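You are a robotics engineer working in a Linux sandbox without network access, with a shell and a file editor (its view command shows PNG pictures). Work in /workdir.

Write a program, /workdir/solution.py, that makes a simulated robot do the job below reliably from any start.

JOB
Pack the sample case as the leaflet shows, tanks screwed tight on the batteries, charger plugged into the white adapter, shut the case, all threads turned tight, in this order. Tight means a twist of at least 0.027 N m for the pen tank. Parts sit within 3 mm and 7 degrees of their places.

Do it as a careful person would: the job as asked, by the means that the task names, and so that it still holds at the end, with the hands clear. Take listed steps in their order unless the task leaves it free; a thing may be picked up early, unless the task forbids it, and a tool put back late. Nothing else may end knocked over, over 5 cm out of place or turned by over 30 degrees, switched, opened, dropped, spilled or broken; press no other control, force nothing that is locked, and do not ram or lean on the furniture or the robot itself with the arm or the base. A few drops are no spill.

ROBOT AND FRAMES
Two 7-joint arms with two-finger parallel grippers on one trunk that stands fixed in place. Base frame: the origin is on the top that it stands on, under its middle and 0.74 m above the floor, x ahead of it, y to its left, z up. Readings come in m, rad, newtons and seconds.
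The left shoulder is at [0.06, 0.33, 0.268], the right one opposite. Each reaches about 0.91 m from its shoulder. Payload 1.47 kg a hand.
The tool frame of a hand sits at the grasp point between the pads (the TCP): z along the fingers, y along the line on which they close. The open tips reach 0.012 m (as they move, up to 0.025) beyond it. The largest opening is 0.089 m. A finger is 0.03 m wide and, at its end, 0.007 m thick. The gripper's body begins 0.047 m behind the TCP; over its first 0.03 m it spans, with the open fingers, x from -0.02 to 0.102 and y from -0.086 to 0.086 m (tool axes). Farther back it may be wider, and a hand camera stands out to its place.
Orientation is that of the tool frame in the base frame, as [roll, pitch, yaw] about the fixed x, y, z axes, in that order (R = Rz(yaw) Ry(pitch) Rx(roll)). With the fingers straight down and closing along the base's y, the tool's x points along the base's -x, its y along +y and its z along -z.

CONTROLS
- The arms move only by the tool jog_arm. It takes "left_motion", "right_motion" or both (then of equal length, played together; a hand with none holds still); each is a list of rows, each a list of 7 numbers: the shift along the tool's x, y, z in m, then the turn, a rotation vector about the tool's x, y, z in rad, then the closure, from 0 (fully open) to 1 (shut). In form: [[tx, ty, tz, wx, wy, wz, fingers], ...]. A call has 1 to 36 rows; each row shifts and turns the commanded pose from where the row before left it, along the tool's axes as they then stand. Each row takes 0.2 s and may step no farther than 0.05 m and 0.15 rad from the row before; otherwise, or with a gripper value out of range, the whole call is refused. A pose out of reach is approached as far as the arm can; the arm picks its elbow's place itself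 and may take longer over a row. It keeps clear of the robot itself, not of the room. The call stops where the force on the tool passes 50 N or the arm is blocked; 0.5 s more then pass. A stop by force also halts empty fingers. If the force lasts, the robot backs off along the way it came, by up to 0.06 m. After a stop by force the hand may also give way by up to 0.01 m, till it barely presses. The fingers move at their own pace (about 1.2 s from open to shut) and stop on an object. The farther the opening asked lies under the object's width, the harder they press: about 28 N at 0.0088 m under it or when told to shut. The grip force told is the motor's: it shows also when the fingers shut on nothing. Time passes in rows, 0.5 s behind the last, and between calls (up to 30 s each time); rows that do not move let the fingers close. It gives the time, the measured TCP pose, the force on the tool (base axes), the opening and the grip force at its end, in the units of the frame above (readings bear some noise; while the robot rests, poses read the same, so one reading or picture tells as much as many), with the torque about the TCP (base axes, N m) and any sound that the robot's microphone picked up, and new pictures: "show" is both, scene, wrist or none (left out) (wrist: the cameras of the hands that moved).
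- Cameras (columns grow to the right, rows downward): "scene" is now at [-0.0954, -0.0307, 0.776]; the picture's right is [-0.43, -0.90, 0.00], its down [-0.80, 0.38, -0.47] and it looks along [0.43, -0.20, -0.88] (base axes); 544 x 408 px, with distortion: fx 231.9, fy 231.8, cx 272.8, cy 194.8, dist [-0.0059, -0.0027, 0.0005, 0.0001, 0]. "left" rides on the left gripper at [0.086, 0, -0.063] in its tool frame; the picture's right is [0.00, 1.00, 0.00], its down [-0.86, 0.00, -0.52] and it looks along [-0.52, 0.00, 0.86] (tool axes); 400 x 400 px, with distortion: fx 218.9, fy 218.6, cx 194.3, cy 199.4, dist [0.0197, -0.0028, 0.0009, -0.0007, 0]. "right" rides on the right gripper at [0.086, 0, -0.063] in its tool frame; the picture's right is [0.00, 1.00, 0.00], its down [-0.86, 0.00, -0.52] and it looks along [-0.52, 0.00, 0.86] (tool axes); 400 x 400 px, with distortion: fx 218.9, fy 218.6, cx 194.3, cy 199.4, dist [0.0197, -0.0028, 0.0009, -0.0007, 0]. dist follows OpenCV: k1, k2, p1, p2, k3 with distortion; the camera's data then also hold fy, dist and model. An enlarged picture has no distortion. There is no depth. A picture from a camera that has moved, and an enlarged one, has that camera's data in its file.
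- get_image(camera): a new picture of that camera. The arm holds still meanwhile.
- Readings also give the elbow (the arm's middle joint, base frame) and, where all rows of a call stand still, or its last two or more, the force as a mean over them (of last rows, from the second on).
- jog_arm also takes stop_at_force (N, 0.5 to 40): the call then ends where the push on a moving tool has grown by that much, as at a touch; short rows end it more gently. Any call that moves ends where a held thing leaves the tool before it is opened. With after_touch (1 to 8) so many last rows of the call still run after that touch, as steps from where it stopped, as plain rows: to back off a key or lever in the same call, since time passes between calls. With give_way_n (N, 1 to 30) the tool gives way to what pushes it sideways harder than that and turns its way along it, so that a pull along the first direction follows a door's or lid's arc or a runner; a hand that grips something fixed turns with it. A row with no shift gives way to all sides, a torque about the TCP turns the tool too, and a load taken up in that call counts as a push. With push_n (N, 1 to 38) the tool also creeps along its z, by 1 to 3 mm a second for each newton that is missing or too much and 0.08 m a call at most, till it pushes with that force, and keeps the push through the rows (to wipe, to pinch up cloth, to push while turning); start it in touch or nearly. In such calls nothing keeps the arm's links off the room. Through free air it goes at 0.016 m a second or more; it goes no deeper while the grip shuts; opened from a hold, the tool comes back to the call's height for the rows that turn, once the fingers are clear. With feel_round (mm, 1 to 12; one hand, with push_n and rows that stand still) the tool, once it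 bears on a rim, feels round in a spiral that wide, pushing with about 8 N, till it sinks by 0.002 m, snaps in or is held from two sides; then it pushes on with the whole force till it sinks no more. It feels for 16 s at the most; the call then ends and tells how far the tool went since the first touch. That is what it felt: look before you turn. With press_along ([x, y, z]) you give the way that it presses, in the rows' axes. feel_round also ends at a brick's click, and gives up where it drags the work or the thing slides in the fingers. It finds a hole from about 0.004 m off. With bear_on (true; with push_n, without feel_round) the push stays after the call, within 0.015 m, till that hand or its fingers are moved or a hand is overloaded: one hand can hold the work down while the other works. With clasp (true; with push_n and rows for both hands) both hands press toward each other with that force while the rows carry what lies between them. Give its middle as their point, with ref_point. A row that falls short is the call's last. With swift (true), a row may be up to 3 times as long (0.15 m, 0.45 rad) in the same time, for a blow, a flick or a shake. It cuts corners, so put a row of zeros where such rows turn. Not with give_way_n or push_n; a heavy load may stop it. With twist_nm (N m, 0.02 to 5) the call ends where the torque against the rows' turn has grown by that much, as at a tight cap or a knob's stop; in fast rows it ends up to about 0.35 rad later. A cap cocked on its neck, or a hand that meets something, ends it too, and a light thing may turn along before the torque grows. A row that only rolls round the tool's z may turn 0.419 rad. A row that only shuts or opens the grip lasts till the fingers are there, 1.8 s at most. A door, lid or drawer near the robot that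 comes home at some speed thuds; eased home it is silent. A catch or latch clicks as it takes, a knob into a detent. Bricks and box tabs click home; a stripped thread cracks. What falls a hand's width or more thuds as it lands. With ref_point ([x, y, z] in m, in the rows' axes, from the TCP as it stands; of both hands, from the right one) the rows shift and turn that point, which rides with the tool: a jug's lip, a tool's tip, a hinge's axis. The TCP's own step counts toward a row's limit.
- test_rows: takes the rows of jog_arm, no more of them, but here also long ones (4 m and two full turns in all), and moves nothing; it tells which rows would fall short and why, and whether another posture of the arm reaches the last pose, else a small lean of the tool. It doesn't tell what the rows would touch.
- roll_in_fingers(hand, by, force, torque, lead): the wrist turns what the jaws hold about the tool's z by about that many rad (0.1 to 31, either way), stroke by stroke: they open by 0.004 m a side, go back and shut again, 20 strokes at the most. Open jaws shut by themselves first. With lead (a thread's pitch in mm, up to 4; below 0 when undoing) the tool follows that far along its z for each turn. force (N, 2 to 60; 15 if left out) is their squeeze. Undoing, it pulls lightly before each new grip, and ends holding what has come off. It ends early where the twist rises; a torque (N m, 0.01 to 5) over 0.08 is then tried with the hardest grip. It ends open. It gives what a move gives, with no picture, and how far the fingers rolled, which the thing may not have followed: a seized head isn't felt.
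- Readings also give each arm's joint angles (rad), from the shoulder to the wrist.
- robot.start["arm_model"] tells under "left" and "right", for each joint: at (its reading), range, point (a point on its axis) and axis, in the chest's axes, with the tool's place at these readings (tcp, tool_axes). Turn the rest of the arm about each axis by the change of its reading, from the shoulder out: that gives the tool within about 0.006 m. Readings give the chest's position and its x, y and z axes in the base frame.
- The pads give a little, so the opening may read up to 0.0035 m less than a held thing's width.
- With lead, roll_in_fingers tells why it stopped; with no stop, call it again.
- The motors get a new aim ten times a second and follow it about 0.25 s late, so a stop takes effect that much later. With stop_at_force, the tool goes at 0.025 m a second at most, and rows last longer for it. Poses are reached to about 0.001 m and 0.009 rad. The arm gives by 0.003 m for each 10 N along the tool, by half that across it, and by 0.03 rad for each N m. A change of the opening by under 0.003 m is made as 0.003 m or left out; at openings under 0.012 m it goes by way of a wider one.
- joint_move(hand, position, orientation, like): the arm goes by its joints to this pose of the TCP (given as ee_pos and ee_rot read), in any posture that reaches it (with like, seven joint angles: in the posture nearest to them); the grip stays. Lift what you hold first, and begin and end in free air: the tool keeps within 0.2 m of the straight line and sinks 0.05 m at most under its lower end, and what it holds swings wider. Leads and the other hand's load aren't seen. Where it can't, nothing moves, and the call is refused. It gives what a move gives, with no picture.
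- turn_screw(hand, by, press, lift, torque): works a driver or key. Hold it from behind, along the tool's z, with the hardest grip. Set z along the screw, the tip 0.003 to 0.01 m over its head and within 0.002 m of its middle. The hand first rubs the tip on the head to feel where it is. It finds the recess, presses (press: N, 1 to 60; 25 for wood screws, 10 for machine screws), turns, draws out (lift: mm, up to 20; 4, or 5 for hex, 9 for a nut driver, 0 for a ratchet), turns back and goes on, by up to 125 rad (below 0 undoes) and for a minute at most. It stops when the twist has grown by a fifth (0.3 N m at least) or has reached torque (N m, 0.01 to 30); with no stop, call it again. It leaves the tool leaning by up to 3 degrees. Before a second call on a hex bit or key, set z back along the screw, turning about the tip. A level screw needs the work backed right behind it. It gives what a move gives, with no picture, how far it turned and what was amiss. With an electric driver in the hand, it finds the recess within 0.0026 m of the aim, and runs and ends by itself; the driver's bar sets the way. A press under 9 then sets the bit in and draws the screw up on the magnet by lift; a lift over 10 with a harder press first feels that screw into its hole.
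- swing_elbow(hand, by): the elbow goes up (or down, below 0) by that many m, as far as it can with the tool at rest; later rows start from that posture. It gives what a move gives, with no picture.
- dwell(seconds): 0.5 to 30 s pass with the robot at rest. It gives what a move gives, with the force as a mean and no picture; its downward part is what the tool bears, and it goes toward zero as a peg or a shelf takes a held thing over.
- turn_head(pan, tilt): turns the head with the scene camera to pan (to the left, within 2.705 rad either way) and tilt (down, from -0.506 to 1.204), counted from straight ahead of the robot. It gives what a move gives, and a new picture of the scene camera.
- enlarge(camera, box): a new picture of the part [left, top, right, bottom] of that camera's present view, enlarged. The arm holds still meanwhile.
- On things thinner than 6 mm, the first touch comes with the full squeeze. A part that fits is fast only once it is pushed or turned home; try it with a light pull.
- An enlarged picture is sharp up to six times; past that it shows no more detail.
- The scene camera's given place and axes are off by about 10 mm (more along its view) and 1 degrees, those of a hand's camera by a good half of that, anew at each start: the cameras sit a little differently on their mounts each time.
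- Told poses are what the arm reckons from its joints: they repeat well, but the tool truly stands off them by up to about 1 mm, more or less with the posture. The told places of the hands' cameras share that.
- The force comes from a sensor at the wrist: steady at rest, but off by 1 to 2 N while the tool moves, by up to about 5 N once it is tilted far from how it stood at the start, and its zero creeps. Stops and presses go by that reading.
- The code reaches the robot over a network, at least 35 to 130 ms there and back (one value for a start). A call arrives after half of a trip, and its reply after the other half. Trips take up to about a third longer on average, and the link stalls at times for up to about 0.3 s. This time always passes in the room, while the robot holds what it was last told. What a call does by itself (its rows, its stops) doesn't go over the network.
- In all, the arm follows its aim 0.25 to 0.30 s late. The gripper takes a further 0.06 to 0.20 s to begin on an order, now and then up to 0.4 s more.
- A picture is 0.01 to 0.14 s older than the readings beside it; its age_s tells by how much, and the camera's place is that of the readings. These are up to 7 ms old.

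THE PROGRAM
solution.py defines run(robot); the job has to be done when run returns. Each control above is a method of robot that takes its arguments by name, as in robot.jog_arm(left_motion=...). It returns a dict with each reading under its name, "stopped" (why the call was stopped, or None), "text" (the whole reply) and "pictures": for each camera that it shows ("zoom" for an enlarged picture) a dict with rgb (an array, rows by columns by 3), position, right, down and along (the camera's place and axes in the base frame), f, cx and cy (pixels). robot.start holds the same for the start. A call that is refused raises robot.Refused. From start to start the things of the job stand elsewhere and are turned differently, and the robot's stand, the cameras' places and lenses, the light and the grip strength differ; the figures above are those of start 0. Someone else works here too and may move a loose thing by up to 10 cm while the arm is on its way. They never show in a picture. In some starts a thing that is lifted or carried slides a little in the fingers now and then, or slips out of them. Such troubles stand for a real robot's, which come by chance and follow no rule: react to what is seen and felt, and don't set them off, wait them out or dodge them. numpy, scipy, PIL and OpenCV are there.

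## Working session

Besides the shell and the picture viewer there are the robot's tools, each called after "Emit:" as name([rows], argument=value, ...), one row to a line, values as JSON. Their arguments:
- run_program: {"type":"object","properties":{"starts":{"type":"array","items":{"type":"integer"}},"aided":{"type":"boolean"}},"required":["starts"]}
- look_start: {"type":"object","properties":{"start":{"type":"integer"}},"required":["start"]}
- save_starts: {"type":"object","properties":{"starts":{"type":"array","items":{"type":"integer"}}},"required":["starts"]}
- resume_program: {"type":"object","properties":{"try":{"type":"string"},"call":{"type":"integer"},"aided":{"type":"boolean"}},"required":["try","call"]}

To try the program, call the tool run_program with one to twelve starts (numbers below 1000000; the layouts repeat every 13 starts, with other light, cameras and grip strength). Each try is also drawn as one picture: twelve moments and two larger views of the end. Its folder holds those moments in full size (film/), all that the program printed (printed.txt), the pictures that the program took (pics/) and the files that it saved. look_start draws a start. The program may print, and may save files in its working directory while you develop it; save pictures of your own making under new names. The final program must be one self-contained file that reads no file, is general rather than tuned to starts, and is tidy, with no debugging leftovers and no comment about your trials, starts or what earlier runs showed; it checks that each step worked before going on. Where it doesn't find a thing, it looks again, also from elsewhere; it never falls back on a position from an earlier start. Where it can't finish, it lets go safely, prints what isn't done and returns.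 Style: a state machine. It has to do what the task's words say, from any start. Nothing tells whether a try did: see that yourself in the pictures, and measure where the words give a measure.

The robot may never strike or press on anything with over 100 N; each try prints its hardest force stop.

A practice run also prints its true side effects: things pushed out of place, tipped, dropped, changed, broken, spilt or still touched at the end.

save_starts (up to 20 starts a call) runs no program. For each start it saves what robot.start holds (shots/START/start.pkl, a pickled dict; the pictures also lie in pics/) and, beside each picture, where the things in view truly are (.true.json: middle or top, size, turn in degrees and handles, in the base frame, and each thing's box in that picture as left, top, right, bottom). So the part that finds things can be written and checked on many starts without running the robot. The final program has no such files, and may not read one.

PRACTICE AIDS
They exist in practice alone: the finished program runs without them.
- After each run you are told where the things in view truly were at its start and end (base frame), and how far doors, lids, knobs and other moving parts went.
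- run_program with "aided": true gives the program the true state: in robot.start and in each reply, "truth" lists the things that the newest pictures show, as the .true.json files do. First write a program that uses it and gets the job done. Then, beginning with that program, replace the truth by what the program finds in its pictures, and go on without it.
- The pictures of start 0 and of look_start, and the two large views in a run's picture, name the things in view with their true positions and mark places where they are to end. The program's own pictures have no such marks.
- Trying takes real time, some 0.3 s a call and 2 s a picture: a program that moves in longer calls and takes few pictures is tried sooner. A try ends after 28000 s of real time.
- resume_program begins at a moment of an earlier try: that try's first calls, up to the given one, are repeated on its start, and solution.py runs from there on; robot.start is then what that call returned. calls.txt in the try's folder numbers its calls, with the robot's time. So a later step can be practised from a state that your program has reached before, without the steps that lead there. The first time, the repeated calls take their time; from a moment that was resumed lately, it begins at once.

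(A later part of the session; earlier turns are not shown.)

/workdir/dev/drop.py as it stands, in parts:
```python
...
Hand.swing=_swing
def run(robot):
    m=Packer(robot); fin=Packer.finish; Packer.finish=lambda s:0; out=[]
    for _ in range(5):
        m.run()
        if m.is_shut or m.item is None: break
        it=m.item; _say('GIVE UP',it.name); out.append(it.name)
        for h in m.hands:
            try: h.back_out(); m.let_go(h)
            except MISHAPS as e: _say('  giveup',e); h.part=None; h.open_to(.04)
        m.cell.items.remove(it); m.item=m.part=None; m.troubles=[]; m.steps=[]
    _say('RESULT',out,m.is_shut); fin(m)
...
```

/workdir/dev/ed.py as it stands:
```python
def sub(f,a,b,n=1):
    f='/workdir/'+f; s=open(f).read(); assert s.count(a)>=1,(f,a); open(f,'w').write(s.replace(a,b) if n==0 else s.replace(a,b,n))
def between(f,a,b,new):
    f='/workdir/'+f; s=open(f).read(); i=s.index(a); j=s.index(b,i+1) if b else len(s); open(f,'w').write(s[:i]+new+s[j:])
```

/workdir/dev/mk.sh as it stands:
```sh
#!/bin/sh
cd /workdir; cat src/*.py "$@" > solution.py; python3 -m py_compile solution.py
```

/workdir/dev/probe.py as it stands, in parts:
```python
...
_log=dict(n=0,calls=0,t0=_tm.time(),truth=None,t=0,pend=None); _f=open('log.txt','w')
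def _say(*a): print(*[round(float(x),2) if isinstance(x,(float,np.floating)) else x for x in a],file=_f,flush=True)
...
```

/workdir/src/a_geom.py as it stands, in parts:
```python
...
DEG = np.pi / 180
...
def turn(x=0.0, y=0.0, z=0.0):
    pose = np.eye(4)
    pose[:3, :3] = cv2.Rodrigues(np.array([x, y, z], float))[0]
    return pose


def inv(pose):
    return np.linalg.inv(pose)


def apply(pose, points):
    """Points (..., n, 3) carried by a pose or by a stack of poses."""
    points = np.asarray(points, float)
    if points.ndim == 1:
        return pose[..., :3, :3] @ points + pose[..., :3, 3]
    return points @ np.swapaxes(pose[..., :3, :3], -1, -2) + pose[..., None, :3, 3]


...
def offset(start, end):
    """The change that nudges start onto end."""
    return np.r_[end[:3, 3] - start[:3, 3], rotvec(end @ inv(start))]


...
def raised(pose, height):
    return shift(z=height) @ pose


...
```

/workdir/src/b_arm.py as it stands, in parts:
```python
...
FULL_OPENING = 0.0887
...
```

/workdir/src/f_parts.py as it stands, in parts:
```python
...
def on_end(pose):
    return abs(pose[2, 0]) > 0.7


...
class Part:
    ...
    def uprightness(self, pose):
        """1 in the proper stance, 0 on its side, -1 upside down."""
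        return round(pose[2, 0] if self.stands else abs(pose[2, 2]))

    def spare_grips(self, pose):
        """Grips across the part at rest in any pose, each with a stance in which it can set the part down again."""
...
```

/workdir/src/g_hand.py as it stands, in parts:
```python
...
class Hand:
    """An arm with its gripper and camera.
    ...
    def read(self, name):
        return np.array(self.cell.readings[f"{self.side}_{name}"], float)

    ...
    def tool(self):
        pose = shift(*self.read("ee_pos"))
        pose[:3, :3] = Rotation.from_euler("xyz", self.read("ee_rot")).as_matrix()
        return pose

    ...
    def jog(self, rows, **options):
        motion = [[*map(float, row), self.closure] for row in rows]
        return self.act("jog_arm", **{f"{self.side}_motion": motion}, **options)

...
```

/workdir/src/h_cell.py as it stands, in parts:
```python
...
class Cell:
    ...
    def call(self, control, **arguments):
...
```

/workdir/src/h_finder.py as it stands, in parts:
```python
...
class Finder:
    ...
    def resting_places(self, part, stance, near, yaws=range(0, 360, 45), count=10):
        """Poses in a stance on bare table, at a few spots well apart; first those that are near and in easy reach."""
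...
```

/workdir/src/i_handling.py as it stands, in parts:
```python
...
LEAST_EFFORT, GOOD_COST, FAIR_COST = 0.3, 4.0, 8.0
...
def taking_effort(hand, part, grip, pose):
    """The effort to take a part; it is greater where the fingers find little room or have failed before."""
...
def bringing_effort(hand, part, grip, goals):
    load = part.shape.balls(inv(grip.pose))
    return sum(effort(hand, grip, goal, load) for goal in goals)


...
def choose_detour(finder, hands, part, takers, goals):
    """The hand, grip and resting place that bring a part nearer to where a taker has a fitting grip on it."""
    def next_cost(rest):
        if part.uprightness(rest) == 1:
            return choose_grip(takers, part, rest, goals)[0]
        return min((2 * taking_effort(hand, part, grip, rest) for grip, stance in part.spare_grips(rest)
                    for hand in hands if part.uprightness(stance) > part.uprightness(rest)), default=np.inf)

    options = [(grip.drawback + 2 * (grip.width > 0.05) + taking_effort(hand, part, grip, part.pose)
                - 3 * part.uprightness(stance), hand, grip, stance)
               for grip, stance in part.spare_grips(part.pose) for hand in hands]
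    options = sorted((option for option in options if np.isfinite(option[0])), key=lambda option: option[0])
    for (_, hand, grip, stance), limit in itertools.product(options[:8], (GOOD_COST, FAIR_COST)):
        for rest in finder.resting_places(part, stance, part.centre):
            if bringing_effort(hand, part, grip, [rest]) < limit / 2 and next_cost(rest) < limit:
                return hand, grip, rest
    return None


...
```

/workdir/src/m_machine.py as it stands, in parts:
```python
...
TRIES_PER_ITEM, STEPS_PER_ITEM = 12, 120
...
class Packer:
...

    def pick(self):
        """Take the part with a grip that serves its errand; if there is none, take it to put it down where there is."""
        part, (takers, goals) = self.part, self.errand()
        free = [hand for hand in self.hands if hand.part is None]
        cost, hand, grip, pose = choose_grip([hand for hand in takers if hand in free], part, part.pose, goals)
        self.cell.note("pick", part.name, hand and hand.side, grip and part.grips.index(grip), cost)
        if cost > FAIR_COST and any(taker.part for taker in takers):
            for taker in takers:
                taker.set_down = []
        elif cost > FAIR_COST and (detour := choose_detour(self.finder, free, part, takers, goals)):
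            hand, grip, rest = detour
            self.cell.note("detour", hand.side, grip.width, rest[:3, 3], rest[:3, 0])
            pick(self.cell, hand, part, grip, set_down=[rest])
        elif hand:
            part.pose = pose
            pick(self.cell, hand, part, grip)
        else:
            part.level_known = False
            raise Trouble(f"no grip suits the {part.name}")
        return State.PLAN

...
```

```bash
cd /workdir && python3 - <<'E'
exec(open('dev/ed.py').read())
sub('src/i_handling.py','''    """The hand, grip and resting place that bring a part nearer to where a taker has a fitting grip on it."""''','''    """The hand, grip, pose and resting place that bring a part nearer to where a taker has a fitting grip on it."""''')
between('src/i_handling.py','    options = [(grip.drawback + 2 *','def pick(','''    poses = [part.pose] + [part.pose @ turn(x=45 * DEG)] * bool(part.stands and on_end(part.pose))
    options = [(grip.drawback + 2 * (grip.width > 0.05) + taking_effort(hand, part, grip, pose)
                - 3 * part.uprightness(stance), hand, grip, pose, stance)
               for pose in poses for grip, stance in part.spare_grips(pose) for hand in hands]
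    options = sorted((option for option in options if np.isfinite(option[0])), key=lambda option: option[0])
    for (_, hand, grip, pose, stance), limit in itertools.product(options[:12], (GOOD_COST, FAIR_COST)):
        for rest in finder.resting_places(part, stance, part.centre):
            if bringing_effort(hand, part, grip, [rest]) < limit / 2 and next_cost(rest) < limit:
                return hand, grip, pose, rest
    return None


''')
sub('src/m_machine.py','hand, grip, rest = detour','hand, grip, part.pose, rest = detour')
E
dev/mk.sh; (for sd in 0 1 2 3; do python3 dev/sim.py 3 drop=coil_2 from=coil_2 st=1 at=.218,-.115,.026 seed=$sd; done > /tmp/a.txt 2>&1 & for sd in 4 5 6 7; do python3 dev/sim.py 3 drop=coil_2 from=coil_2 st=1 at=.218,-.115,.026 seed=$sd; done > /tmp/b.txt 2>&1; wait); cut -c1-220 /tmp/a.txt /tmp/b.txt; grep -h -B3 -A3 "slipped" runs/0{25,26,32,34,35,40}_*/log.txt | grep -E "slipped|PLACE|PICK" | head -30
```

```text
3 OK DROP(0.22 -0.12 0.03 x=[ 0. -0. -1.]) pick!the coil 2 slipped out of the left hand coi:- coi:l* down coi:r* down | gap 10 ('pick', 'coil 2') calls 150 moves 84 19s
3 OK DROP(0.22 -0.12 0.03 x=[-0.  0. -1.]) pick!the coil 2 slipped out of the left hand coi:- coi:l* down coi:r* down | gap 10 ('pick', 'coil 2') calls 148 moves 82 20s
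3 OK DROP(0.22 -0.12 0.03 x=[-0.  0. -1.]) place!the coil 2 slipped out of the left hand coi:l* down coi:r* down coi:l | gap 10 ('pick', 'coil 2') calls 147 moves 81 19s
3 OK DROP(0.22 -0.12 0.03 x=[-0.  0. -1.]) pick!the coil 2 slipped out of the left hand coi:- coi:l* down coi:r* down | gap 10 ('pick', 'coil 2') calls 148 moves 82 19s
3 OK DROP(0.22 -0.12 0.03 x=[ 0.  0. -1.]) pick!the coil 2 slipped out of the left hand coi:- coi:l* down coi:r* down | gap 10 ('pick', 'coil 2') calls 149 moves 83 19s
3 OK DROP(0.22 -0.12 0.03 x=[-0. -0. -1.]) place!the coil 2 slipped out of the left hand coi:l* down coi:r* down coi:l | gap 10 ('pick', 'coil 2') calls 148 moves 82 20s
3 OK DROP(0.22 -0.12 0.03 x=[ 0. -0. -1.]) pick!the coil 2 slipped out of the left hand coi:- coi:l* down coi:r* down | gap 8 ('pick', 'coil 2') calls 150 moves 84 19s
3 OK coi:l coi:r | gap 19 ('pick', 'coil 2') calls 92 moves 54 4s
PLACE tin [call 487, t 788, real 1104]
  TROUBLE the tin slipped out of the left hand [call 491]
  TROUBLE the coil 1 slipped out of the left hand [call 496]
PLACE coil 1 [call 512, t 822, real 1109]
  TROUBLE the coil 1 slipped out of the left hand [call 514]
tin the tin slipped out of the left hand
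PLACE coil 1 [call 555, t 922, real 1038]
  TROUBLE the coil 1 slipped out of the left hand [call 556]
```

```bash
cd /workdir && python3 - <<'E'
s=open('dev/drop.py').read()
tail=s[s.index('def run(robot):'):]
head='''# drop test: tin and coils are let fall on their way, with some momentum; an item that cannot be recovered is skipped
_log['max']=99; TRIES_PER_ITEM=7; _D=dict(R=None,plan=None)
def _plan(h):
    if _D['R'] is None:
        R=_D['R']=np.random.default_rng(int(h.cell.robot.start['pictures']['left']['rgb'].sum())); _D['plan']={k:R.uniform() for k in('tin','coil 1','coil 2','coil 3')}; _say('DROPS',_D['plan'])
    return h.part and h.part.name in _D['plan'] and h.set_down is None
def _fall(h,poses):
    p=h.part; del _D['plan'][p.name]; c=1-(h.opening+.008)/FULL_OPENING; k=len(poses)
    rows=[[*map(float,offset(np.eye(4),inv(a)@b)),c if i>=k-2 else 1.] for i,(a,b) in enumerate(zip([h.aim]+poses,poses))]
    h.cell.call('jog_arm',**{h.side+'_motion':rows+[[0.]*6+[c]]*2}); h.aim=h.tool
    _say('DROP',p.name,h.side,apply(h.held,p.shape.middle),'in case',apply(inv(h.cell.case),apply(h.held,p.shape.middle)))
    h.jog([np.zeros(6)])
_sw=Hand.swing
def _swing(self,pose,joints):
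    if _plan(self) and _D['R'].uniform()<.5:
        q=self.read('joint angles'); e=q+(joints-q)*_D['R'].uniform(.3,1); ch=offset(self.arm.tool(q),self.arm.tool(e))
        n=max(3,int(max(np.linalg.norm(ch[:3])/.03,np.abs(e-q).max()/.08,np.linalg.norm(ch[3:])/.1))+1)
        _fall(self,[self.arm.tool(x)@inv(self.arm.tool(q))@self.aim for x in np.linspace(q,e,n+1)[1:]])
    return _sw(self,pose,joints)
Hand.swing=_swing
_lift=lift
def lift(h):
    if _plan(h) and _D['plan'][h.part.name]<.2:
        _fall(h,[raised(h.aim,z) for z in np.linspace(0,_D['R'].uniform(.035,.06),6)[1:]])
    _lift(h)
'''
open('dev/drop2.py','w').write(head+tail)
E
dev/mk.sh dev/probe.py dev/drop2.py
```

```text
(no output)
```

Emit:
run_program(starts=[112,113,114,115,116,117,118,119], aided=true)

```text
start 112: the program ran to its end; ended at 2183 s after 1255 calls; force stops 0; side effects: sc coil on the floor; picture: runs/045_start112/film.png
truly, at the start (base frame, m): sample case middle [0.262, -0.259, 0.013], turned 99.0 degrees; white pen battery middle [0.402, -0.574, 0.02], turned 171.0 degrees; purple pen battery middle [0.352, -0.566, 0.02], turned 171.0 degrees; tobacco sample bottle middle [0.235, -0.6, 0.02], turned -99.0 degrees; menthol sample bottle middle [0.25, -0.501, 0.02], turned -99.0 degrees; vanilla sample bottle middle [0.227, -0.649, 0.02], turned -99.0 degrees; cherry sample bottle middle [0.242, -0.55, 0.02], turned -99.0 degrees; white mains adapter middle [0.224, -0.063, 0.02], turned 93.0 degrees; car adapter middle [0.213, 0.035, 0.02], turned -177.0 degrees; spare coil middle [0.281, 0.015, 0.02], turned 93.0 degrees; spare coil middle [0.279, 0.055, 0.02], turned 93.0 degrees; spare coil middle [0.276, 0.095, 0.02], turned 93.0 degrees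; seal tin middle [0.366, 0.076, 0.014], turned 93.0 degrees; pen tank middle [0.417, -0.033, 0.02], turned -177.0 degrees; pen tank middle [0.367, -0.036, 0.02], turned -177.0 degrees; plug-in charger middle [0.298, -0.059, 0.02], turned 93.0 degrees
truly, at the end (base frame, m): sample case middle [0.262, -0.259, 0.013], turned 99.0 degrees; tobacco sample bottle middle [0.239, -0.364, 0.026], turned -81.0 degrees; menthol sample bottle middle [0.234, -0.327, 0.026], turned -81.0 degrees; vanilla sample bottle middle [0.227, -0.289, 0.026], turned -81.0 degrees; white mains adapter middle [0.199, -0.211, 0.027], turned 100.0 degrees; spare coil middle [0.317, -0.194, 0.03], turned 59.0 degrees; spare coil middle [0.312, -0.168, 0.03], turned 13.0 degrees; spare coil middle [0.856, -0.556, -0.733], turned -7.0 degrees; seal tin middle [0.196, -0.169, 0.029], turned 28.0 degrees; pen tank middle [0.294, -0.256, 0.025], turned 9.0 degrees; pen tank middle [0.326, -0.251, 0.025], turned 9.0 degrees; plug-in charger middle [0.231, -0.206, 0.027], turned 100.0 degrees; parts board middle [0.293, -0.588, 0.009], turned 81.0 degrees

start 113: the program ran to its end; ended at 1308 s after 803 calls; force stops 0; side effects: none; picture: runs/045_start113/film.png
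truly, at the start (base frame, m): sample case middle [0.301, -0.258, 0.013], turned 77.0 degrees; white pen battery middle [0.329, -0.518, 0.02], turned -156.0 degrees; purple pen battery middle [0.283, -0.538, 0.02], turned -156.0 degrees; tobacco sample bottle middle [0.203, -0.631, 0.02], turned -66.0 degrees; menthol sample bottle middle [0.162, -0.54, 0.02], turned -66.0 degrees; vanilla sample bottle middle [0.224, -0.676, 0.02], turned -66.0 degrees; cherry sample bottle middle [0.183, -0.585, 0.02], turned -66.0 degrees; white mains adapter middle [0.136, 0.028, 0.02], turned 82.0 degrees; car adapter middle [0.144, 0.127, 0.02], turned 172.0 degrees; spare coil middle [0.208, 0.094, 0.02], turned 82.0 degrees; spare coil middle [0.213, 0.134, 0.02], turned 82.0 degrees; spare coil middle [0.218, 0.173, 0.02], turned 82.0 degrees; seal tin middle [0.302, 0.137, 0.014], turned 82.0 degrees; pen tank middle [0.332, 0.02, 0.02], turned 172.0 degrees; pen tank middle [0.282, 0.027, 0.02], turned 172.0 degrees; plug-in charger middle [0.21, 0.018, 0.02], turned 82.0 degrees
truly, at the end (base frame, m): sample case middle [0.301, -0.258, 0.013], turned 77.0 degrees; tobacco sample bottle middle [0.241, -0.346, 0.026], turned -103.0 degrees; menthol sample bottle middle [0.25, -0.31, 0.026], turned -103.0 degrees; vanilla sample bottle middle [0.257, -0.272, 0.026], turned -103.0 degrees; seal tin middle [0.276, -0.148, 0.029], turned -96.0 degrees; pen tank middle [0.363, -0.274, 0.025], turned -13.0 degrees; pen tank middle [0.332, -0.266, 0.025], turned -13.0 degrees; parts board middle [0.246, -0.589, 0.009], turned 114.0 degrees; sample case leaflet middle [-0.047, -0.612, 0.133], turned 86.0 degrees

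start 114: the program ran to its end; ended at 1203 s after 761 calls; force stops 0; side effects: none; picture: runs/045_start114/film.png
truly, at the start (base frame, m): sample case middle [0.296, -0.229, 0.013], turned 74.0 degrees; white pen battery middle [0.325, -0.518, 0.02], turned -157.0 degrees; purple pen battery middle [0.279, -0.537, 0.02], turned -157.0 degrees; tobacco sample bottle middle [0.196, -0.627, 0.02], turned -67.0 degrees; menthol sample bottle middle [0.158, -0.535, 0.02], turned -67.0 degrees; vanilla sample bottle middle [0.216, -0.673, 0.02], turned -67.0 degrees; cherry sample bottle middle [0.177, -0.581, 0.02], turned -67.0 degrees; white mains adapter middle [0.166, 0.027, 0.02], turned 68.0 degrees; car adapter middle [0.199, 0.12, 0.02], turned 158.0 degrees; spare coil middle [0.252, 0.073, 0.02], turned 68.0 degrees; spare coil middle [0.267, 0.11, 0.02], turned 68.0 degrees; spare coil middle [0.282, 0.147, 0.02], turned 68.0 degrees; seal tin middle [0.354, 0.09, 0.014], turned 68.0 degrees; pen tank middle [0.353, -0.03, 0.02], turned 158.0 degrees; pen tank middle [0.307, -0.011, 0.02], turned 158.0 degrees; plug-in charger middle [0.234, -0.001, 0.02], turned 68.0 degrees
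truly, at the end (base frame, m): sample case middle [0.296, -0.229, 0.013], turned 74.0 degrees; tobacco sample bottle middle [0.231, -0.314, 0.026], turned -106.0 degrees; menthol sample bottle middle [0.241, -0.278, 0.026], turned -106.0 degrees; vanilla sample bottle middle [0.252, -0.241, 0.026], turned -107.0 degrees; seal tin middle [0.276, -0.119, 0.029], turned 51.0 degrees; pen tank middle [0.357, -0.25, 0.025], turned -16.0 degrees; pen tank middle [0.326, -0.24, 0.025], turned -16.0 degrees; parts board middle [0.24, -0.587, 0.009], turned 113.0 degrees; sample case leaflet middle [-0.047, -0.618, 0.133], turned 92.0 degrees

start 115: the program ran to its end; ended at 1712 s after 1036 calls; force stops 0; side effects: none; picture: runs/045_start115/film.png
truly, at the start (base frame, m): sample case middle [0.276, -0.28, 0.013], turned 85.0 degrees; white pen battery middle [0.334, -0.551, 0.02], turned -178.0 degrees; purple pen battery middle [0.284, -0.553, 0.02], turned -178.0 degrees; tobacco sample bottle middle [0.175, -0.608, 0.02], turned -88.0 degrees; menthol sample bottle middle [0.171, -0.508, 0.02], turned -88.0 degrees; vanilla sample bottle middle [0.176, -0.658, 0.02], turned -88.0 degrees; cherry sample bottle middle [0.173, -0.558, 0.02], turned -88.0 degrees; white mains adapter middle [0.156, -0.053, 0.02], turned 105.0 degrees; car adapter middle [0.126, 0.041, 0.02], turned -165.0 degrees; seal tin middle [0.268, 0.111, 0.014], turned 105.0 degrees; pen tank middle [0.34, 0.015, 0.02], turned -165.0 degrees; pen tank middle [0.291, 0.002, 0.02], turned -165.0 degrees; plug-in charger middle [0.228, -0.034, 0.02], turned 105.0 degrees; sample case leaflet middle [-0.029, -0.624, 0.133], turned 89.0 degrees; parts board middle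 [0.224, 0.042, 0.009], turned 105.0 degrees; sample case lid middle [0.16, -0.271, 0.114], turned to 96.3 degrees (shut 0.0, open 100.0)
truly, at the end (base frame, m): sample case middle [0.276, -0.28, 0.013], turned 85.0 degrees; tobacco sample bottle middle [0.229, -0.377, 0.026], turned -95.0 degrees; menthol sample bottle middle [0.232, -0.339, 0.026], turned -95.0 degrees; vanilla sample bottle middle [0.234, -0.302, 0.026], turned -94.0 degrees; seal tin middle [0.234, -0.175, 0.029], turned -110.0 degrees; pen tank middle [0.338, -0.287, 0.025], turned -5.0 degrees; pen tank middle [0.307, -0.284, 0.025], turned -5.0 degrees; plug-in charger middle [0.257, -0.221, 0.027], turned 85.0 degrees; parts board middle [0.23, -0.586, 0.009], turned 92.0 degrees; sample case leaflet middle [-0.029, -0.624, 0.133], turned 89.0 degrees
truly, parts that move: sample case lid turns from 0 (shut) to 100 (open) degrees: 96.3 at the start, -0 to 96.5 on the way, -0 at the end

start 116: the program ran to its end; ended at 2534 s after 1398 calls; force stops 0; side effects: none; picture: runs/045_start116/film.png
truly, at the start (base frame, m): sample case middle [0.277, -0.243, 0.013], turned 90.0 degrees; white pen battery middle [0.285, -0.481, 0.02], turned -174.0 degrees; purple pen battery middle [0.235, -0.486, 0.02], turned -174.0 degrees; tobacco sample bottle middle [0.13, -0.549, 0.02], turned -84.0 degrees; menthol sample bottle middle [0.12, -0.449, 0.02], turned -84.0 degrees; vanilla sample bottle middle [0.135, -0.598, 0.02], turned -84.0 degrees; cherry sample bottle middle [0.125, -0.499, 0.02], turned -84.0 degrees; white mains adapter middle [0.14, -0.006, 0.02], turned 92.0 degrees; car adapter middle [0.132, 0.092, 0.02], turned -178.0 degrees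; spare coil middle [0.199, 0.071, 0.02], turned 92.0 degrees; spare coil middle [0.198, 0.111, 0.02], turned 92.0 degrees; spare coil middle [0.196, 0.151, 0.02], turned 92.0 degrees; seal tin middle [0.285, 0.13, 0.014], turned 92.0 degrees; pen tank middle [0.335, 0.02, 0.02], turned -178.0 degrees; pen tank middle [0.285, 0.018, 0.02], turned -178.0 degrees; plug-in charger middle [0.214, -0.003, 0.02], turned 92.0 degrees
truly, at the end (base frame, m): sample case middle [0.276, -0.243, 0.013], turned 91.0 degrees; tobacco sample bottle middle [0.239, -0.344, 0.026], turned -89.0 degrees; menthol sample bottle middle [0.238, -0.305, 0.026], turned -89.0 degrees; vanilla sample bottle middle [0.237, -0.268, 0.026], turned -90.0 degrees; seal tin middle [0.226, -0.142, 0.029], turned 77.0 degrees; pen tank middle [0.341, -0.244, 0.025], turned 0.0 degrees; pen tank middle [0.308, -0.245, 0.025], turned 1.0 degrees; plug-in charger middle [0.253, -0.185, 0.027], turned 91.0 degrees; parts board middle [0.184, -0.523, 0.009], turned 96.0 degrees

start 117: the program ran to its end; ended at 1776 s after 1041 calls; force stops 0; side effects: none; picture: runs/045_start117/film.png
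truly, at the start (base frame, m): sample case middle [0.294, -0.224, 0.013], turned 75.0 degrees; white pen battery middle [0.31, -0.514, 0.02], turned -157.0 degrees; purple pen battery middle [0.264, -0.534, 0.02], turned -157.0 degrees; tobacco sample bottle middle [0.182, -0.625, 0.02], turned -67.0 degrees; vanilla sample bottle middle [0.202, -0.671, 0.02], turned -67.0 degrees; cherry sample bottle middle [0.162, -0.579, 0.02], turned -67.0 degrees; white mains adapter middle [0.178, -0.044, 0.02], turned 93.0 degrees; car adapter middle [0.168, 0.054, 0.02], turned -177.0 degrees; spare coil middle [0.236, 0.034, 0.02], turned 93.0 degrees; spare coil middle [0.234, 0.074, 0.02], turned 93.0 degrees; spare coil middle [0.232, 0.114, 0.02], turned 93.0 degrees; seal tin middle [0.321, 0.093, 0.014], turned 93.0 degrees; pen tank middle [0.372, -0.016, 0.02], turned -177.0 degrees; pen tank middle [0.322, -0.018, 0.02], turned -177.0 degrees; plug-in charger middle [0.252, -0.04, 0.02], turned 93.0 degrees; sample case lid middle [0.179, -0.194, 0.113], turned to 98.0 degrees (shut 0.0, open 100.0)
truly, at the end (base frame, m): sample case middle [0.294, -0.224, 0.013], turned 75.0 degrees; tobacco sample bottle middle [0.231, -0.311, 0.026], turned -105.0 degrees; menthol sample bottle middle [0.241, -0.275, 0.026], turned -104.0 degrees; vanilla sample bottle middle [0.251, -0.238, 0.026], turned -104.0 degrees; spare coil middle [0.384, -0.136, 0.03], turned 120.0 degrees; spare coil middle [0.267, 0.193, 0.007], turned 32.0 degrees; spare coil middle [0.37, -0.187, 0.03], turned 164.0 degrees; seal tin middle [0.271, -0.114, 0.029], turned -106.0 degrees; pen tank middle [0.325, -0.234, 0.025], turned -15.0 degrees; pen tank middle [0.356, -0.243, 0.025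], turned -15.0 degrees; plug-in charger middle [0.287, -0.162, 0.027], turned 75.0 degrees; parts board middle [0.226, -0.584, 0.009], turned 113.0 degrees; sample case leaflet middle [-0.059, -0.635, 0.133], turned 91.0 degrees
truly, parts that move: sample case lid turns from 0 (shut) to 100 (open) degrees: 98 at the start, 98 to 98.4 on the way, 98.4 at the end

start 118: the program ran to its end; ended at 2567 s after 1483 calls; force stops 0; side effects: none; picture: runs/045_start118/film.png
truly, at the start (base frame, m): sample case middle [0.268, -0.287, 0.013], turned 93.0 degrees; white pen battery middle [0.34, -0.525, 0.02], turned 175.0 degrees; purple pen battery middle [0.29, -0.521, 0.02], turned 175.0 degrees; tobacco sample bottle middle [0.175, -0.563, 0.02], turned -95.0 degrees; menthol sample bottle middle [0.183, -0.463, 0.02], turned -95.0 degrees; vanilla sample bottle middle [0.171, -0.613, 0.02], turned -95.0 degrees; cherry sample bottle middle [0.179, -0.513, 0.02], turned -95.0 degrees; white mains adapter middle [0.126, -0.019, 0.02], turned 97.0 degrees; car adapter middle [0.109, 0.078, 0.02], turned -173.0 degrees; spare coil middle [0.168, 0.142, 0.02], turned 97.0 degrees; seal tin middle [0.259, 0.128, 0.014], turned 97.0 degrees; pen tank middle [0.317, 0.023, 0.02], turned -173.0 degrees; pen tank middle [0.268, 0.017, 0.02], turned -173.0 degrees; plug-in charger middle [0.199, -0.01, 0.02], turned 97.0 degrees; sample case leaflet middle [-0.117, -0.645, 0.133], turned 90.0 degrees; parts board middle [0.233, -0.548, 0.009], turned 85.0 degrees
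truly, at the end (base frame, m): sample case middle [0.268, -0.288, 0.013], turned 93.0 degrees; tobacco sample bottle middle [0.234, -0.39, 0.026], turned -87.0 degrees; menthol sample bottle middle [0.232, -0.351, 0.026], turned -87.0 degrees; vanilla sample bottle middle [0.231, -0.313, 0.026], turned -87.0 degrees; seal tin middle [0.213, -0.189, 0.029], turned 21.0 degrees; pen tank middle [0.332, -0.287, 0.025], turned 3.0 degrees; pen tank middle [0.3, -0.288, 0.025], turned 3.0 degrees; parts board middle [0.233, -0.548, 0.009], turned 85.0 degrees
truly, parts that move: sample case lid turns from 0 (shut) to 100 (open) degrees: 96.1 at the start, -0 to 96.3 on the way, -0 at the end

start 119: the program ran to its end; ended at 3973 s after 2209 calls; force stops 0; side effects: sc tin on the floor; picture: runs/045_start119/film.png
truly, at the start (base frame, m): sample case middle [0.277, -0.225, 0.013], turned 58.0 degrees; white pen battery middle [0.4, -0.577, 0.02], turned 165.0 degrees; purple pen battery middle [0.352, -0.564, 0.02], turned 165.0 degrees; tobacco sample bottle middle [0.231, -0.585, 0.02], turned -105.0 degrees; menthol sample bottle middle [0.257, -0.488, 0.02], turned -105.0 degrees; cherry sample bottle middle [0.244, -0.537, 0.02], turned -105.0 degrees; white mains adapter middle [0.141, 0.022, 0.02], turned 84.0 degrees; car adapter middle [0.147, 0.121, 0.02], turned 174.0 degrees; seal tin middle [0.304, 0.136, 0.014], turned 84.0 degrees; pen tank middle [0.337, 0.021, 0.02], turned 174.0 degrees; pen tank middle [0.287, 0.026, 0.02], turned 174.0 degrees; plug-in charger middle [0.215, 0.015, 0.02], turned 84.0 degrees; sample case lid middle [0.177, -0.163, 0.113], turned to 97.3 degrees (shut 0.0, open 100.0);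 parts board middle [0.239, 0.088, 0.009], turned 84.0 degrees; parts board middle [0.29, -0.58, 0.009], turned 75.0 degrees
truly, at the end (base frame, m): sample case middle [0.277, -0.225, 0.013], turned 58.0 degrees; tobacco sample bottle middle [0.192, -0.29, 0.026], turned -122.0 degrees; menthol sample bottle middle [0.212, -0.258, 0.026], turned -122.0 degrees; vanilla sample bottle middle [0.231, -0.225, 0.026], turned -122.0 degrees; spare coil middle [0.032, 0.052, 0.007], turned -147.0 degrees; seal tin middle [0.519, 0.316, -0.73], turned -171.0 degrees; pen tank middle [0.331, -0.261, 0.025], turned -32.0 degrees; parts board middle [0.29, -0.58, 0.009], turned 75.0 degrees; sample case leaflet middle [-0.046, -0.633, 0.133], turned 88.0 degrees
truly, parts that move: sample case lid turns from 0 (shut) to 100 (open) degrees: 97.3 at the start, -0 to 97.5 on the way, -0 at the end
```

```bash
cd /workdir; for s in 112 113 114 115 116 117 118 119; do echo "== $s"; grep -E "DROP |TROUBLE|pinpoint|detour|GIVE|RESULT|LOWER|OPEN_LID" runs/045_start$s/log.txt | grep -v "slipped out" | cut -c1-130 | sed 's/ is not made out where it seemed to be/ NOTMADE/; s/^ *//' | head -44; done
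```

```text
== 112
OPEN_LID  [call 58, t 89, real 311]
TROUBLE the tin is not where it was [call 467]
v80 pinpoint [0.83 0.83 0.83 0.83] 0.83 [333.57 -13.29  14.32] [ 0.04 -0.02  1.  ]
DROP tin left [ 0.21 -0.15  0.08] in case [-0.03  0.11  0.05]
v86 pinpoint [0.78 0.77 0.77 0.77] 0.78 [ 245.41 -111.92   12.18] [ 0.12 -0.14  0.98]
DROP coil 1 left [0.28 0.04 0.08] in case [0.07 0.29 0.06]
LOWER_LID coil 1 [call 649, t 1043, real 1580]
TROUBLE no camera gets to the place [call 660]
OPEN_LID coil 1 [call 734, t 1213, real 1954]
v115 pinpoint [0.11 0.08 0.07 0.06] 0.11 [ 344.97 -367.41   20.2 ] [ 0.25 -0.22  0.94]
TROUBLE the coil 1 NOTMADE [call 760]
v126 pinpoint [0.22 0.09 0.06 0.04] 0.22 [290.34  53.27  24.61] [ 0.96 -0.01 -0.27]
TROUBLE the coil 1 NOTMADE [call 841]
LOWER_LID coil 1 [call 904, t 1541, real 2590]
TROUBLE no camera gets to the place [call 915]
TROUBLE not found: coil 1 [call 988]
OPEN_LID coil 1 [call 1067, t 1877, real 3157]
v158 pinpoint [0.16 0.08 0.07 0.06] 0.16 [ 181.71 -260.9    45.37] [ 0.76  0.11 -0.64]
TROUBLE the coil 1 NOTMADE [call 1092]
GIVE UP coil 1
DROP coil 3 left [ 0.31 -0.08  0.08] in case [0.07 0.17 0.06]
v172 pinpoint [0.75 0.72 0.5  0.48] 0.75 [306.93 -29.81  12.37] [-0.83  0.55 -0.08]
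v172 detour right 0.01 [ 0.37 -0.13 -0.  ] [-0.  0.  1.]
RESULT ['coil 1'] True
== 113
DROP tin left [ 0.32 -0.06  0.08] in case [-0.03  0.19  0.06]
v78 pinpoint [0.82 0.79 0.78 0.78] 0.82 [296.43 -92.45   8.71] [-0.11  0.04 -0.99]
v78 detour right 0.03 [ 0.39 -0.05  0.02] [-1.  0. -0.]
DROP coil 1 right [0.3  0.05 0.08] in case [-0.07  0.3   0.05]
v89 pinpoint [0.66 0.65 0.59 0.55] 0.66 [304.59  33.46  10.88] [ 0.48  0.87 -0.09]
v89 detour left 0.02 [ 0.34 -0.08  0.01] [-0.71  0.71  0.  ]
v91 detour right 0.01 [ 0.33 -0.07 -0.  ] [-0.  0.  1.]
DROP coil 2 right [0.32 0.07 0.08] in case [-0.06  0.32  0.06]
v102 pinpoint [0.68 0.66 0.63 0.59] 0.68 [315.51 112.37  12.72] [ 0.61  0.79 -0.06]
v102 detour left 0.01 [ 0.33  0.23 -0.  ] [-0.  0.  1.]
DROP coil 3 left [0.21 0.05 0.09] in case [-0.16  0.28  0.07]
v113 pinpoint [0.7  0.7  0.69 0.57] 0.7 [231.99  44.42  11.49] [ 0.83  0.56 -0.09]
v113 detour right 0.02 [ 0.32 -0.07  0.01] [ 1. -0.  0.]
v115 detour left 0.01 [ 0.33 -0.07 -0.  ] [-0.  0.  1.]
RESULT [] True
== 114
DROP coil 1 right [0.28 0.15 0.06] in case [-0.12  0.36  0.03]
v84 pinpoint [0.73 0.71 0.58 0.47] 0.73 [282.05 146.32  19.61] [-0.    0.01  1.  ]
DROP coil 2 left [0.25 0.07 0.08] in case [-0.13  0.28  0.05]
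v95 pinpoint [0.71 0.69 0.58 0.43] 0.71 [251.36  72.43  19.48] [-0. -0.  1.]
DROP coil 3 left [ 0.34 -0.12  0.11] in case [0.01 0.12 0.09]
v107 pinpoint [0.69 0.69 0.52 0.5 ] 0.69 [ 384.13 -105.75    7.79] [-0.98  0.2  -0.07]
v107 detour right 0.02 [ 0.41 -0.1   0.01] [-0.71  0.71  0.  ]
v109 detour right 0.01 [ 0.39 -0.09 -0.  ] [-0.  0.  1.]
RESULT [] True
== 115
v16 pinpoint [0.55 0.55 0.55 0.55] 0.55 [ 283.48 -552.58   20.37] [-0.04  1.   -0.01]
DROP tin left [0.27 0.11 0.06] in case [-0.04  0.39  0.04]
v83 pinpoint [0.75 0.75 0.73 0.73] 0.75 [265.52 158.73  21.12] [ 0.36 -0.93 -0.04]
TROUBLE the tin is not where it was [call 506]
v86 pinpoint [0.78 0.78 0.76 0.76] 0.78 [249.06 152.38  19.99] [ 0.42 -0.91  0.  ]
DROP coil 1 left [ 0.27 -0.08  0.09] in case [-0.03  0.2   0.07]
LOWER_LID coil 1 [call 632, t 989, real 1604]
TROUBLE no camera gets to the place [call 643]
OPEN_LID coil 1 [call 722, t 1162, real 1990]
v115 pinpoint [0.62 0.6  0.6  0.53] 0.62 [ 225.58 -133.86    8.18] [ 0.65 -0.76 -0.09]
v115 detour left 0.02 [ 0.35 -0.07  0.01] [ 1. -0.  0.]
TROUBLE the left hand met something on its way to the coil 1 [call 760]
v118 pinpoint [0.59 0.59 0.52 0.51] 0.59 [ 225.9  -133.81    8.96] [ 0.65 -0.75 -0.07]
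v118 detour left 0.02 [ 0.35 -0.07  0.01] [ 1. -0.  0.]
TROUBLE the left hand met something on its way to the coil 1 [call 782]
v121 pinpoint [0.6  0.59 0.58 0.52] 0.6 [ 226.18 -133.6     9.  ] [ 0.65 -0.75 -0.08]
v121 detour left 0.02 [ 0.35 -0.07  0.01] [ 1. -0.  0.]
TROUBLE the left hand met something on its way to the coil 1 [call 804]
v124 pinpoint [0.59 0.59 0.5  0.5 ] 0.59 [ 226.79 -133.39    9.21] [ 0.65 -0.76 -0.08]
v124 detour left 0.02 [ 0.35 -0.07  0.01] [ 1. -0.  0.]
TROUBLE the left hand met something on its way to the coil 1 [call 826]
v127 pinpoint [0.58 0.55 0.51 0.47] 0.58 [ 227.13 -133.16    9.87] [ 0.65 -0.76 -0.07]
v127 detour left 0.02 [ 0.35 -0.07  0.01] [ 1. -0.  0.]
TROUBLE the left hand met something on its way to the coil 1 [call 848]
GIVE UP coil 1
DROP coil 2 left [0.18 0.01 0.09] in case [-0.12  0.29  0.06]
v138 pinpoint [0.7  0.66 0.66 0.55] 0.7 [144.38 -22.17  12.19] [ 0.99  0.12 -0.1 ]
v138 detour left 0.01 [ 0.34 -0.08  0.01] [-1.  0.  0.]
v140 detour left 0.01 [ 0.33 -0.08 -0.  ] [-0.  0.  1.]
RESULT ['coil 1'] True
== 116
DROP tin left [ 0.25 -0.1   0.08] in case [-0.03  0.14  0.05]
v78 pinpoint [0.82 0.81 0.81 0.81] 0.81 [244.3  -86.46  10.51] [ 0.09 -0.02  1.  ]
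DROP coil 1 right [0.2  0.11 0.08] in case [-0.08  0.35  0.05]
v95 pinpoint [0.68 0.66 0.64 0.63] 0.68 [198.39  98.12  23.9 ] [ 0.08 -1.   -0.03]
v95 detour right 0.01 [0.34 0.23 0.01] [-1.  0.  0.]
v97 detour right 0.01 [ 0.33  0.23 -0.  ] [-0.  0.  1.]
DROP coil 2 left [ 0.22 -0.05  0.11] in case [-0.05  0.19  0.09]
LOWER_LID coil 2 [call 759, t 1261, real 1998]
TROUBLE no camera gets to the place [call 770]
OPEN_LID coil 2 [call 852, t 1448, real 2338]
v128 pinpoint [0.12 0.11 0.08 0.07] 0.12 [ 327.39 -158.66   15.58] [ 0.06 -0.31  0.95]
TROUBLE the coil 2 NOTMADE [call 878]
v139 pinpoint [0.62 0.47 0.27 0.23] 0.62 [172.03 -64.69   7.35] [ 0.57  0.81 -0.11]
v139 detour right 0.01 [ 0.31 -0.07 -0.  ] [-0.  0.  1.]
DROP coil 3 right [ 0.34 -0.17  0.08] in case [0.06 0.07 0.06]
LOWER_LID coil 3 [call 1121, t 1984, real 3298]
TROUBLE no camera gets to the place [call 1132]
OPEN_LID coil 3 [call 1212, t 2177, real 3607]
v170 pinpoint [0.56 0.55 0.53 0.42] 0.56 [ 380.53 -138.64   10.57] [-0.   -0.02 -1.  ]
v170 detour right 0.01 [ 0.4  -0.09  0.01] [-0.71  0.71  0.  ]
TROUBLE the right hand did not get hold of the coil 3 [call 1250]
v173 pinpoint [0.65 0.55 0.54 0.29] 0.65 [ 375.21 -138.92   10.17] [ 0. -0. -1.]
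v173 detour right 0.01 [ 0.38 -0.07  0.01] [ 0.71 -0.71  0.  ]
TROUBLE the right hand did not get hold of the coil 3 [call 1273]
v176 pinpoint [0.63 0.63 0.62 0.3 ] 0.63 [ 371.8  -138.84    9.98] [-0. -0. -1.]
v176 detour right 0.01 [ 0.4  -0.09  0.01] [-0.71  0.71  0.  ]
TROUBLE the right hand did not get hold of the coil 3 [call 1296]
v179 pinpoint [0.57 0.56 0.56 0.29] 0.57 [ 371.7  -137.98   10.23] [ 0.    0.01 -1.  ]
v179 detour right 0.01 [ 0.4  -0.09  0.01] [-0.71  0.71  0.  ]
TROUBLE the right hand did not get hold of the coil 3 [call 1319]
v182 pinpoint [0.58 0.58 0.55 0.32] 0.58 [ 370.86 -137.87   10.03] [ 0.    0.01 -1.  ]
v182 detour right 0.01 [ 0.4  -0.09  0.01] [-0.71  0.71  0.  ]
TROUBLE the right hand did not get hold of the coil 3 [call 1342]
GIVE UP coil 3
RESULT ['coil 3'] True
== 117
v52 detour right 0.03 [0.35 0.19 0.01] [-1.  0.  0.]
DROP tin left [0.32 0.09 0.05] in case [-0.06  0.31  0.02]
v88 pinpoint [0.82 0.81 0.81 0.81] 0.81 [320.19  93.37  14.23] [ 0.1  -0.04  0.99]
DROP coil 1 left [ 0.36 -0.11  0.08] in case [0.03 0.12 0.06]
v99 pinpoint [0.73 0.73 0.72 0.4 ] 0.73 [369.75 -76.47  11.22] [ 0.14 -0.9  -0.42]
v99 detour right 0.01 [0.34 0.19 0.01] [-1.  0.  0.]
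v101 detour right 0.01 [ 0.33  0.19 -0.  ] [-0.  0.  1.]
DROP coil 2 left [ 0.28 -0.03  0.1 ] in case [-0.07  0.18  0.07]
v120 pinpoint [0.73 0.72 0.69 0.26] 0.73 [287.8  -43.11  15.59] [-0.01 -0.   -1.  ]
v120 detour left 0.01 [0.34 0.19 0.01] [-1.  0.  0.]
TROUBLE the left hand did not get hold of the coil 2 [call 774]
v123 pinpoint [0.72 0.72 0.32 0.28] 0.72 [283.69 -43.35  15.26] [-0.    0.02 -1.  ]
v123 detour left 0.01 [0.34 0.19 0.01] [-1.  0. -0.]
TROUBLE the left hand did not get hold of the coil 2 [call 795]
v126 pinpoint [0.74 0.73 0.36 0.29] 0.74 [281.14 -45.99  14.98] [-0. -0. -1.]
v126 detour left 0.01 [0.33 0.19 0.02] [ 0.  0. -1.]
v128 detour right 0.01 [0.34 0.19 0.01] [-1.  0.  0.]
TROUBLE the right hand did not get hold of the coil 2 [call 839]
v131 pinpoint [0.61 0.6  0.59 0.26] 0.61 [328.58 192.21  11.5 ] [-0.01  0.01 -1.  ]
v131 detour left 0.01 [0.34 0.19 0.01] [-1.  0.  0.]
TROUBLE the left hand did not get hold of the coil 2 [call 863]
v134 pinpoint [0.61 0.6  0.6  0.29] 0.61 [328.14 196.15  11.77] [-0.01  0.02 -1.  ]
v134 detour right 0.01 [0.34 0.2  0.01] [-1.  0. -0.]
TROUBLE the right hand did not get hold of the coil 2 [call 889]
v137 pinpoint [0.58 0.58 0.57 0.29] 0.58 [329.66 195.27  10.99] [ 0.    0.02 -1.  ]
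v137 detour left 0.01 [0.29 0.22 0.01] [-1.  0. -0.]
TROUBLE the left hand was stopped: stopped in row 1 (left hand): the held thing left the tool; the commanded pose is now the mea
GIVE UP coil 2
DROP coil 3 right [0.23 0.11 0.06] in case [-0.15  0.31  0.03]
v148 pinpoint [0.71 0.71 0.55 0.37] 0.71 [232.4  113.28  20.65] [-0.01  0.    1.  ]
RESULT ['coil 2'] True
== 118
DROP tin left [ 0.25 -0.12  0.08] in case [-0.01  0.16  0.06]
v79 pinpoint [0.91 0.9  0.9  0.9 ] 0.91 [ 242.76 -112.42    8.93] [-0.09 -0.01 -1.  ]
v79 detour left 0.03 [ 0.34 -0.11  0.02] [-1.  0. -0.]
DROP coil 1 right [0.29 0.01 0.09] in case [0.03 0.29 0.06]
v98 pinpoint [0.16 0.12 0.1  0.09] 0.16 [157.18  62.18  10.79] [0.96 0.12 0.23]
TROUBLE the coil 1 NOTMADE [call 651]
LOWER_LID coil 1 [call 718, t 1158, real 1993]
TROUBLE no camera gets to the place [call 735]
OPEN_LID coil 1 [call 819, t 1322, real 2300]
v122 pinpoint [0.14 0.13 0.09 0.06] 0.14 [157.72 126.46   0.52] [ 0.44 -0.19 -0.88]
TROUBLE the coil 1 NOTMADE [call 860]
v133 pinpoint [0.65 0.44 0.29 0.22] 0.65 [ 278.39 -153.56    8.69] [-0.99  0.1  -0.04]
v133 detour left 0.02 [ 0.32 -0.07  0.01] [ 1. -0.  0.]
TROUBLE the left hand met something on its way to the coil 1 [call 944]
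v136 pinpoint [0.64 0.64 0.42 0.39] 0.64 [ 278.34 -153.53    8.66] [-0.99  0.09 -0.06]
v136 detour left 0.02 [ 0.32 -0.08  0.01] [0.71 0.71 0.  ]
TROUBLE the left hand met something on its way to the coil 1 [call 966]
v139 pinpoint [0.6  0.6  0.43 0.4 ] 0.6 [ 278.3  -153.56    7.84] [-0.99  0.09 -0.06]
v139 detour left 0.02 [ 0.32 -0.07  0.01] [ 1. -0.  0.]
TROUBLE the left hand met something on its way to the coil 1 [call 989]
GIVE UP coil 1
DROP coil 2 left [0.18 0.02 0.08] in case [-0.08  0.31  0.06]
LOWER_LID coil 2 [call 1107, t 1868, real 3277]
TROUBLE no camera gets to the place [call 1124]
OPEN_LID coil 2 [call 1197, t 2046, real 3588]
v168 pinpoint [0.69 0.68 0.48 0.45] 0.69 [128.03  30.24  11.27] [-1.    0.06 -0.07]
v168 detour left 0.01 [ 0.32 -0.07  0.01] [1. 0. 0.]
v170 detour right 0.01 [ 0.33 -0.07 -0.  ] [-0.  0.  1.]
DROP coil 3 right [ 0.33 -0.16  0.09] in case [0.07 0.12 0.06]
v189 pinpoint [0.7  0.68 0.65 0.64] 0.7 [ 286.85 -136.67    8.01] [ 0.01 -1.   -0.04]
v189 detour right 0.01 [ 0.32 -0.07  0.01] [1. 0. 0.]
v191 detour left 0.01 [ 0.33 -0.07 -0.  ] [-0.  0.  1.]
RESULT ['coil 1'] True
== 119
v46 detour left 0.02 [ 0.4  -0.01  0.01] [0. 1. 0.]
TROUBLE the left hand did not get hold of the charger [call 298]
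v49 pinpoint [0.76 0.76 0.76 0.75] 0.76 [215.32  14.03  19.52] [-0.99  0.1  -0.  ]
v49 detour right 0.04 [ 0.36 -0.08  0.01] [-1. -0.  0.]
DROP tin right [ 0.29 -0.11  0.08] in case [-0.05  0.11  0.05]
TROUBLE not found: tin [call 621]
TROUBLE not found: tin [call 706]
TROUBLE not found: tin [call 791]
TROUBLE not found: tin [call 876]
TROUBLE not found: tin [call 961]
TROUBLE not found: tin [call 1046]
GIVE UP tin
DROP coil 1 left [0.22 0.06 0.1 ] in case [-0.2   0.21  0.07]
v150 pinpoint [0.1  0.07 0.06 0.05] 0.1 [ 405.89 -166.7    58.8 ] [ 0.09 -0.07 -0.99]
TROUBLE the coil 1 NOTMADE [call 1161]
v161 pinpoint [0.18 0.14 0.06 0.01] 0.18 [203.04 122.13  12.62] [ 0.92  0.15 -0.36]
TROUBLE the coil 1 NOTMADE [call 1251]
LOWER_LID coil 1 [call 1314, t 2216, real 3736]
TROUBLE no camera gets to the place [call 1329]
OPEN_LID coil 1 [call 1410, t 2413, real 4025]
v184 pinpoint [0.13 0.11 0.11 0.09] 0.13 [ 174.44 -298.08   59.22] [-0.14  0.04 -0.99]
TROUBLE the coil 1 NOTMADE [call 1437]
LOWER_LID coil 1 [call 1517, t 2624, real 4345]
TROUBLE no camera gets to the place [call 1532]
OPEN_LID coil 1 [call 1614, t 2811, real 4652]
v207 pinpoint [0.06 0.05 0.05 0.04] 0.04 [ 393.6  -159.83   14.2 ] [-0.1  -0.15 -0.98]
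TROUBLE the coil 1 NOTMADE [call 1641]
GIVE UP coil 1
DROP coil 2 right [0.32 0.06 0.08] in case [-0.11  0.26  0.06]
LOWER_LID coil 2 [call 1759, t 3064, real 5057]
TROUBLE no camera gets to the place [call 1774]
OPEN_LID coil 2 [call 1855, t 3261, real 5363]
v235 pinpoint [0.61 0.6  0.45 0.45] 0.61 [458.43  58.94   7.52] [-0.99  0.11 -0.07]
v235 detour left 0.01 [ 0.4   0.06 -0.  ] [-0.  0.  1.]
DROP coil 3 right [ 0.33 -0.01  0.08] in case [-0.07  0.21  0.06]
TROUBLE not found: coil 3 [call 2017]
v257 pinpoint [0.66 0.63 0.48 0.48] 0.66 [377.61  13.34   7.67] [-1.    0.06 -0.07]
v257 detour left 0.01 [0.4  0.03 0.01] [-0. -1.  0.]
TROUBLE the coil 3 is not where it was [call 2056]
v269 pinpoint [0.66 0.65 0.5  0.38] 0.66 [443.92 -23.43   7.89] [-0.4   0.92 -0.05]
v269 detour right 0.01 [ 0.39 -0.02 -0.  ] [-0.  0.  1.]
RESULT ['tin', 'coil 1'] True
```

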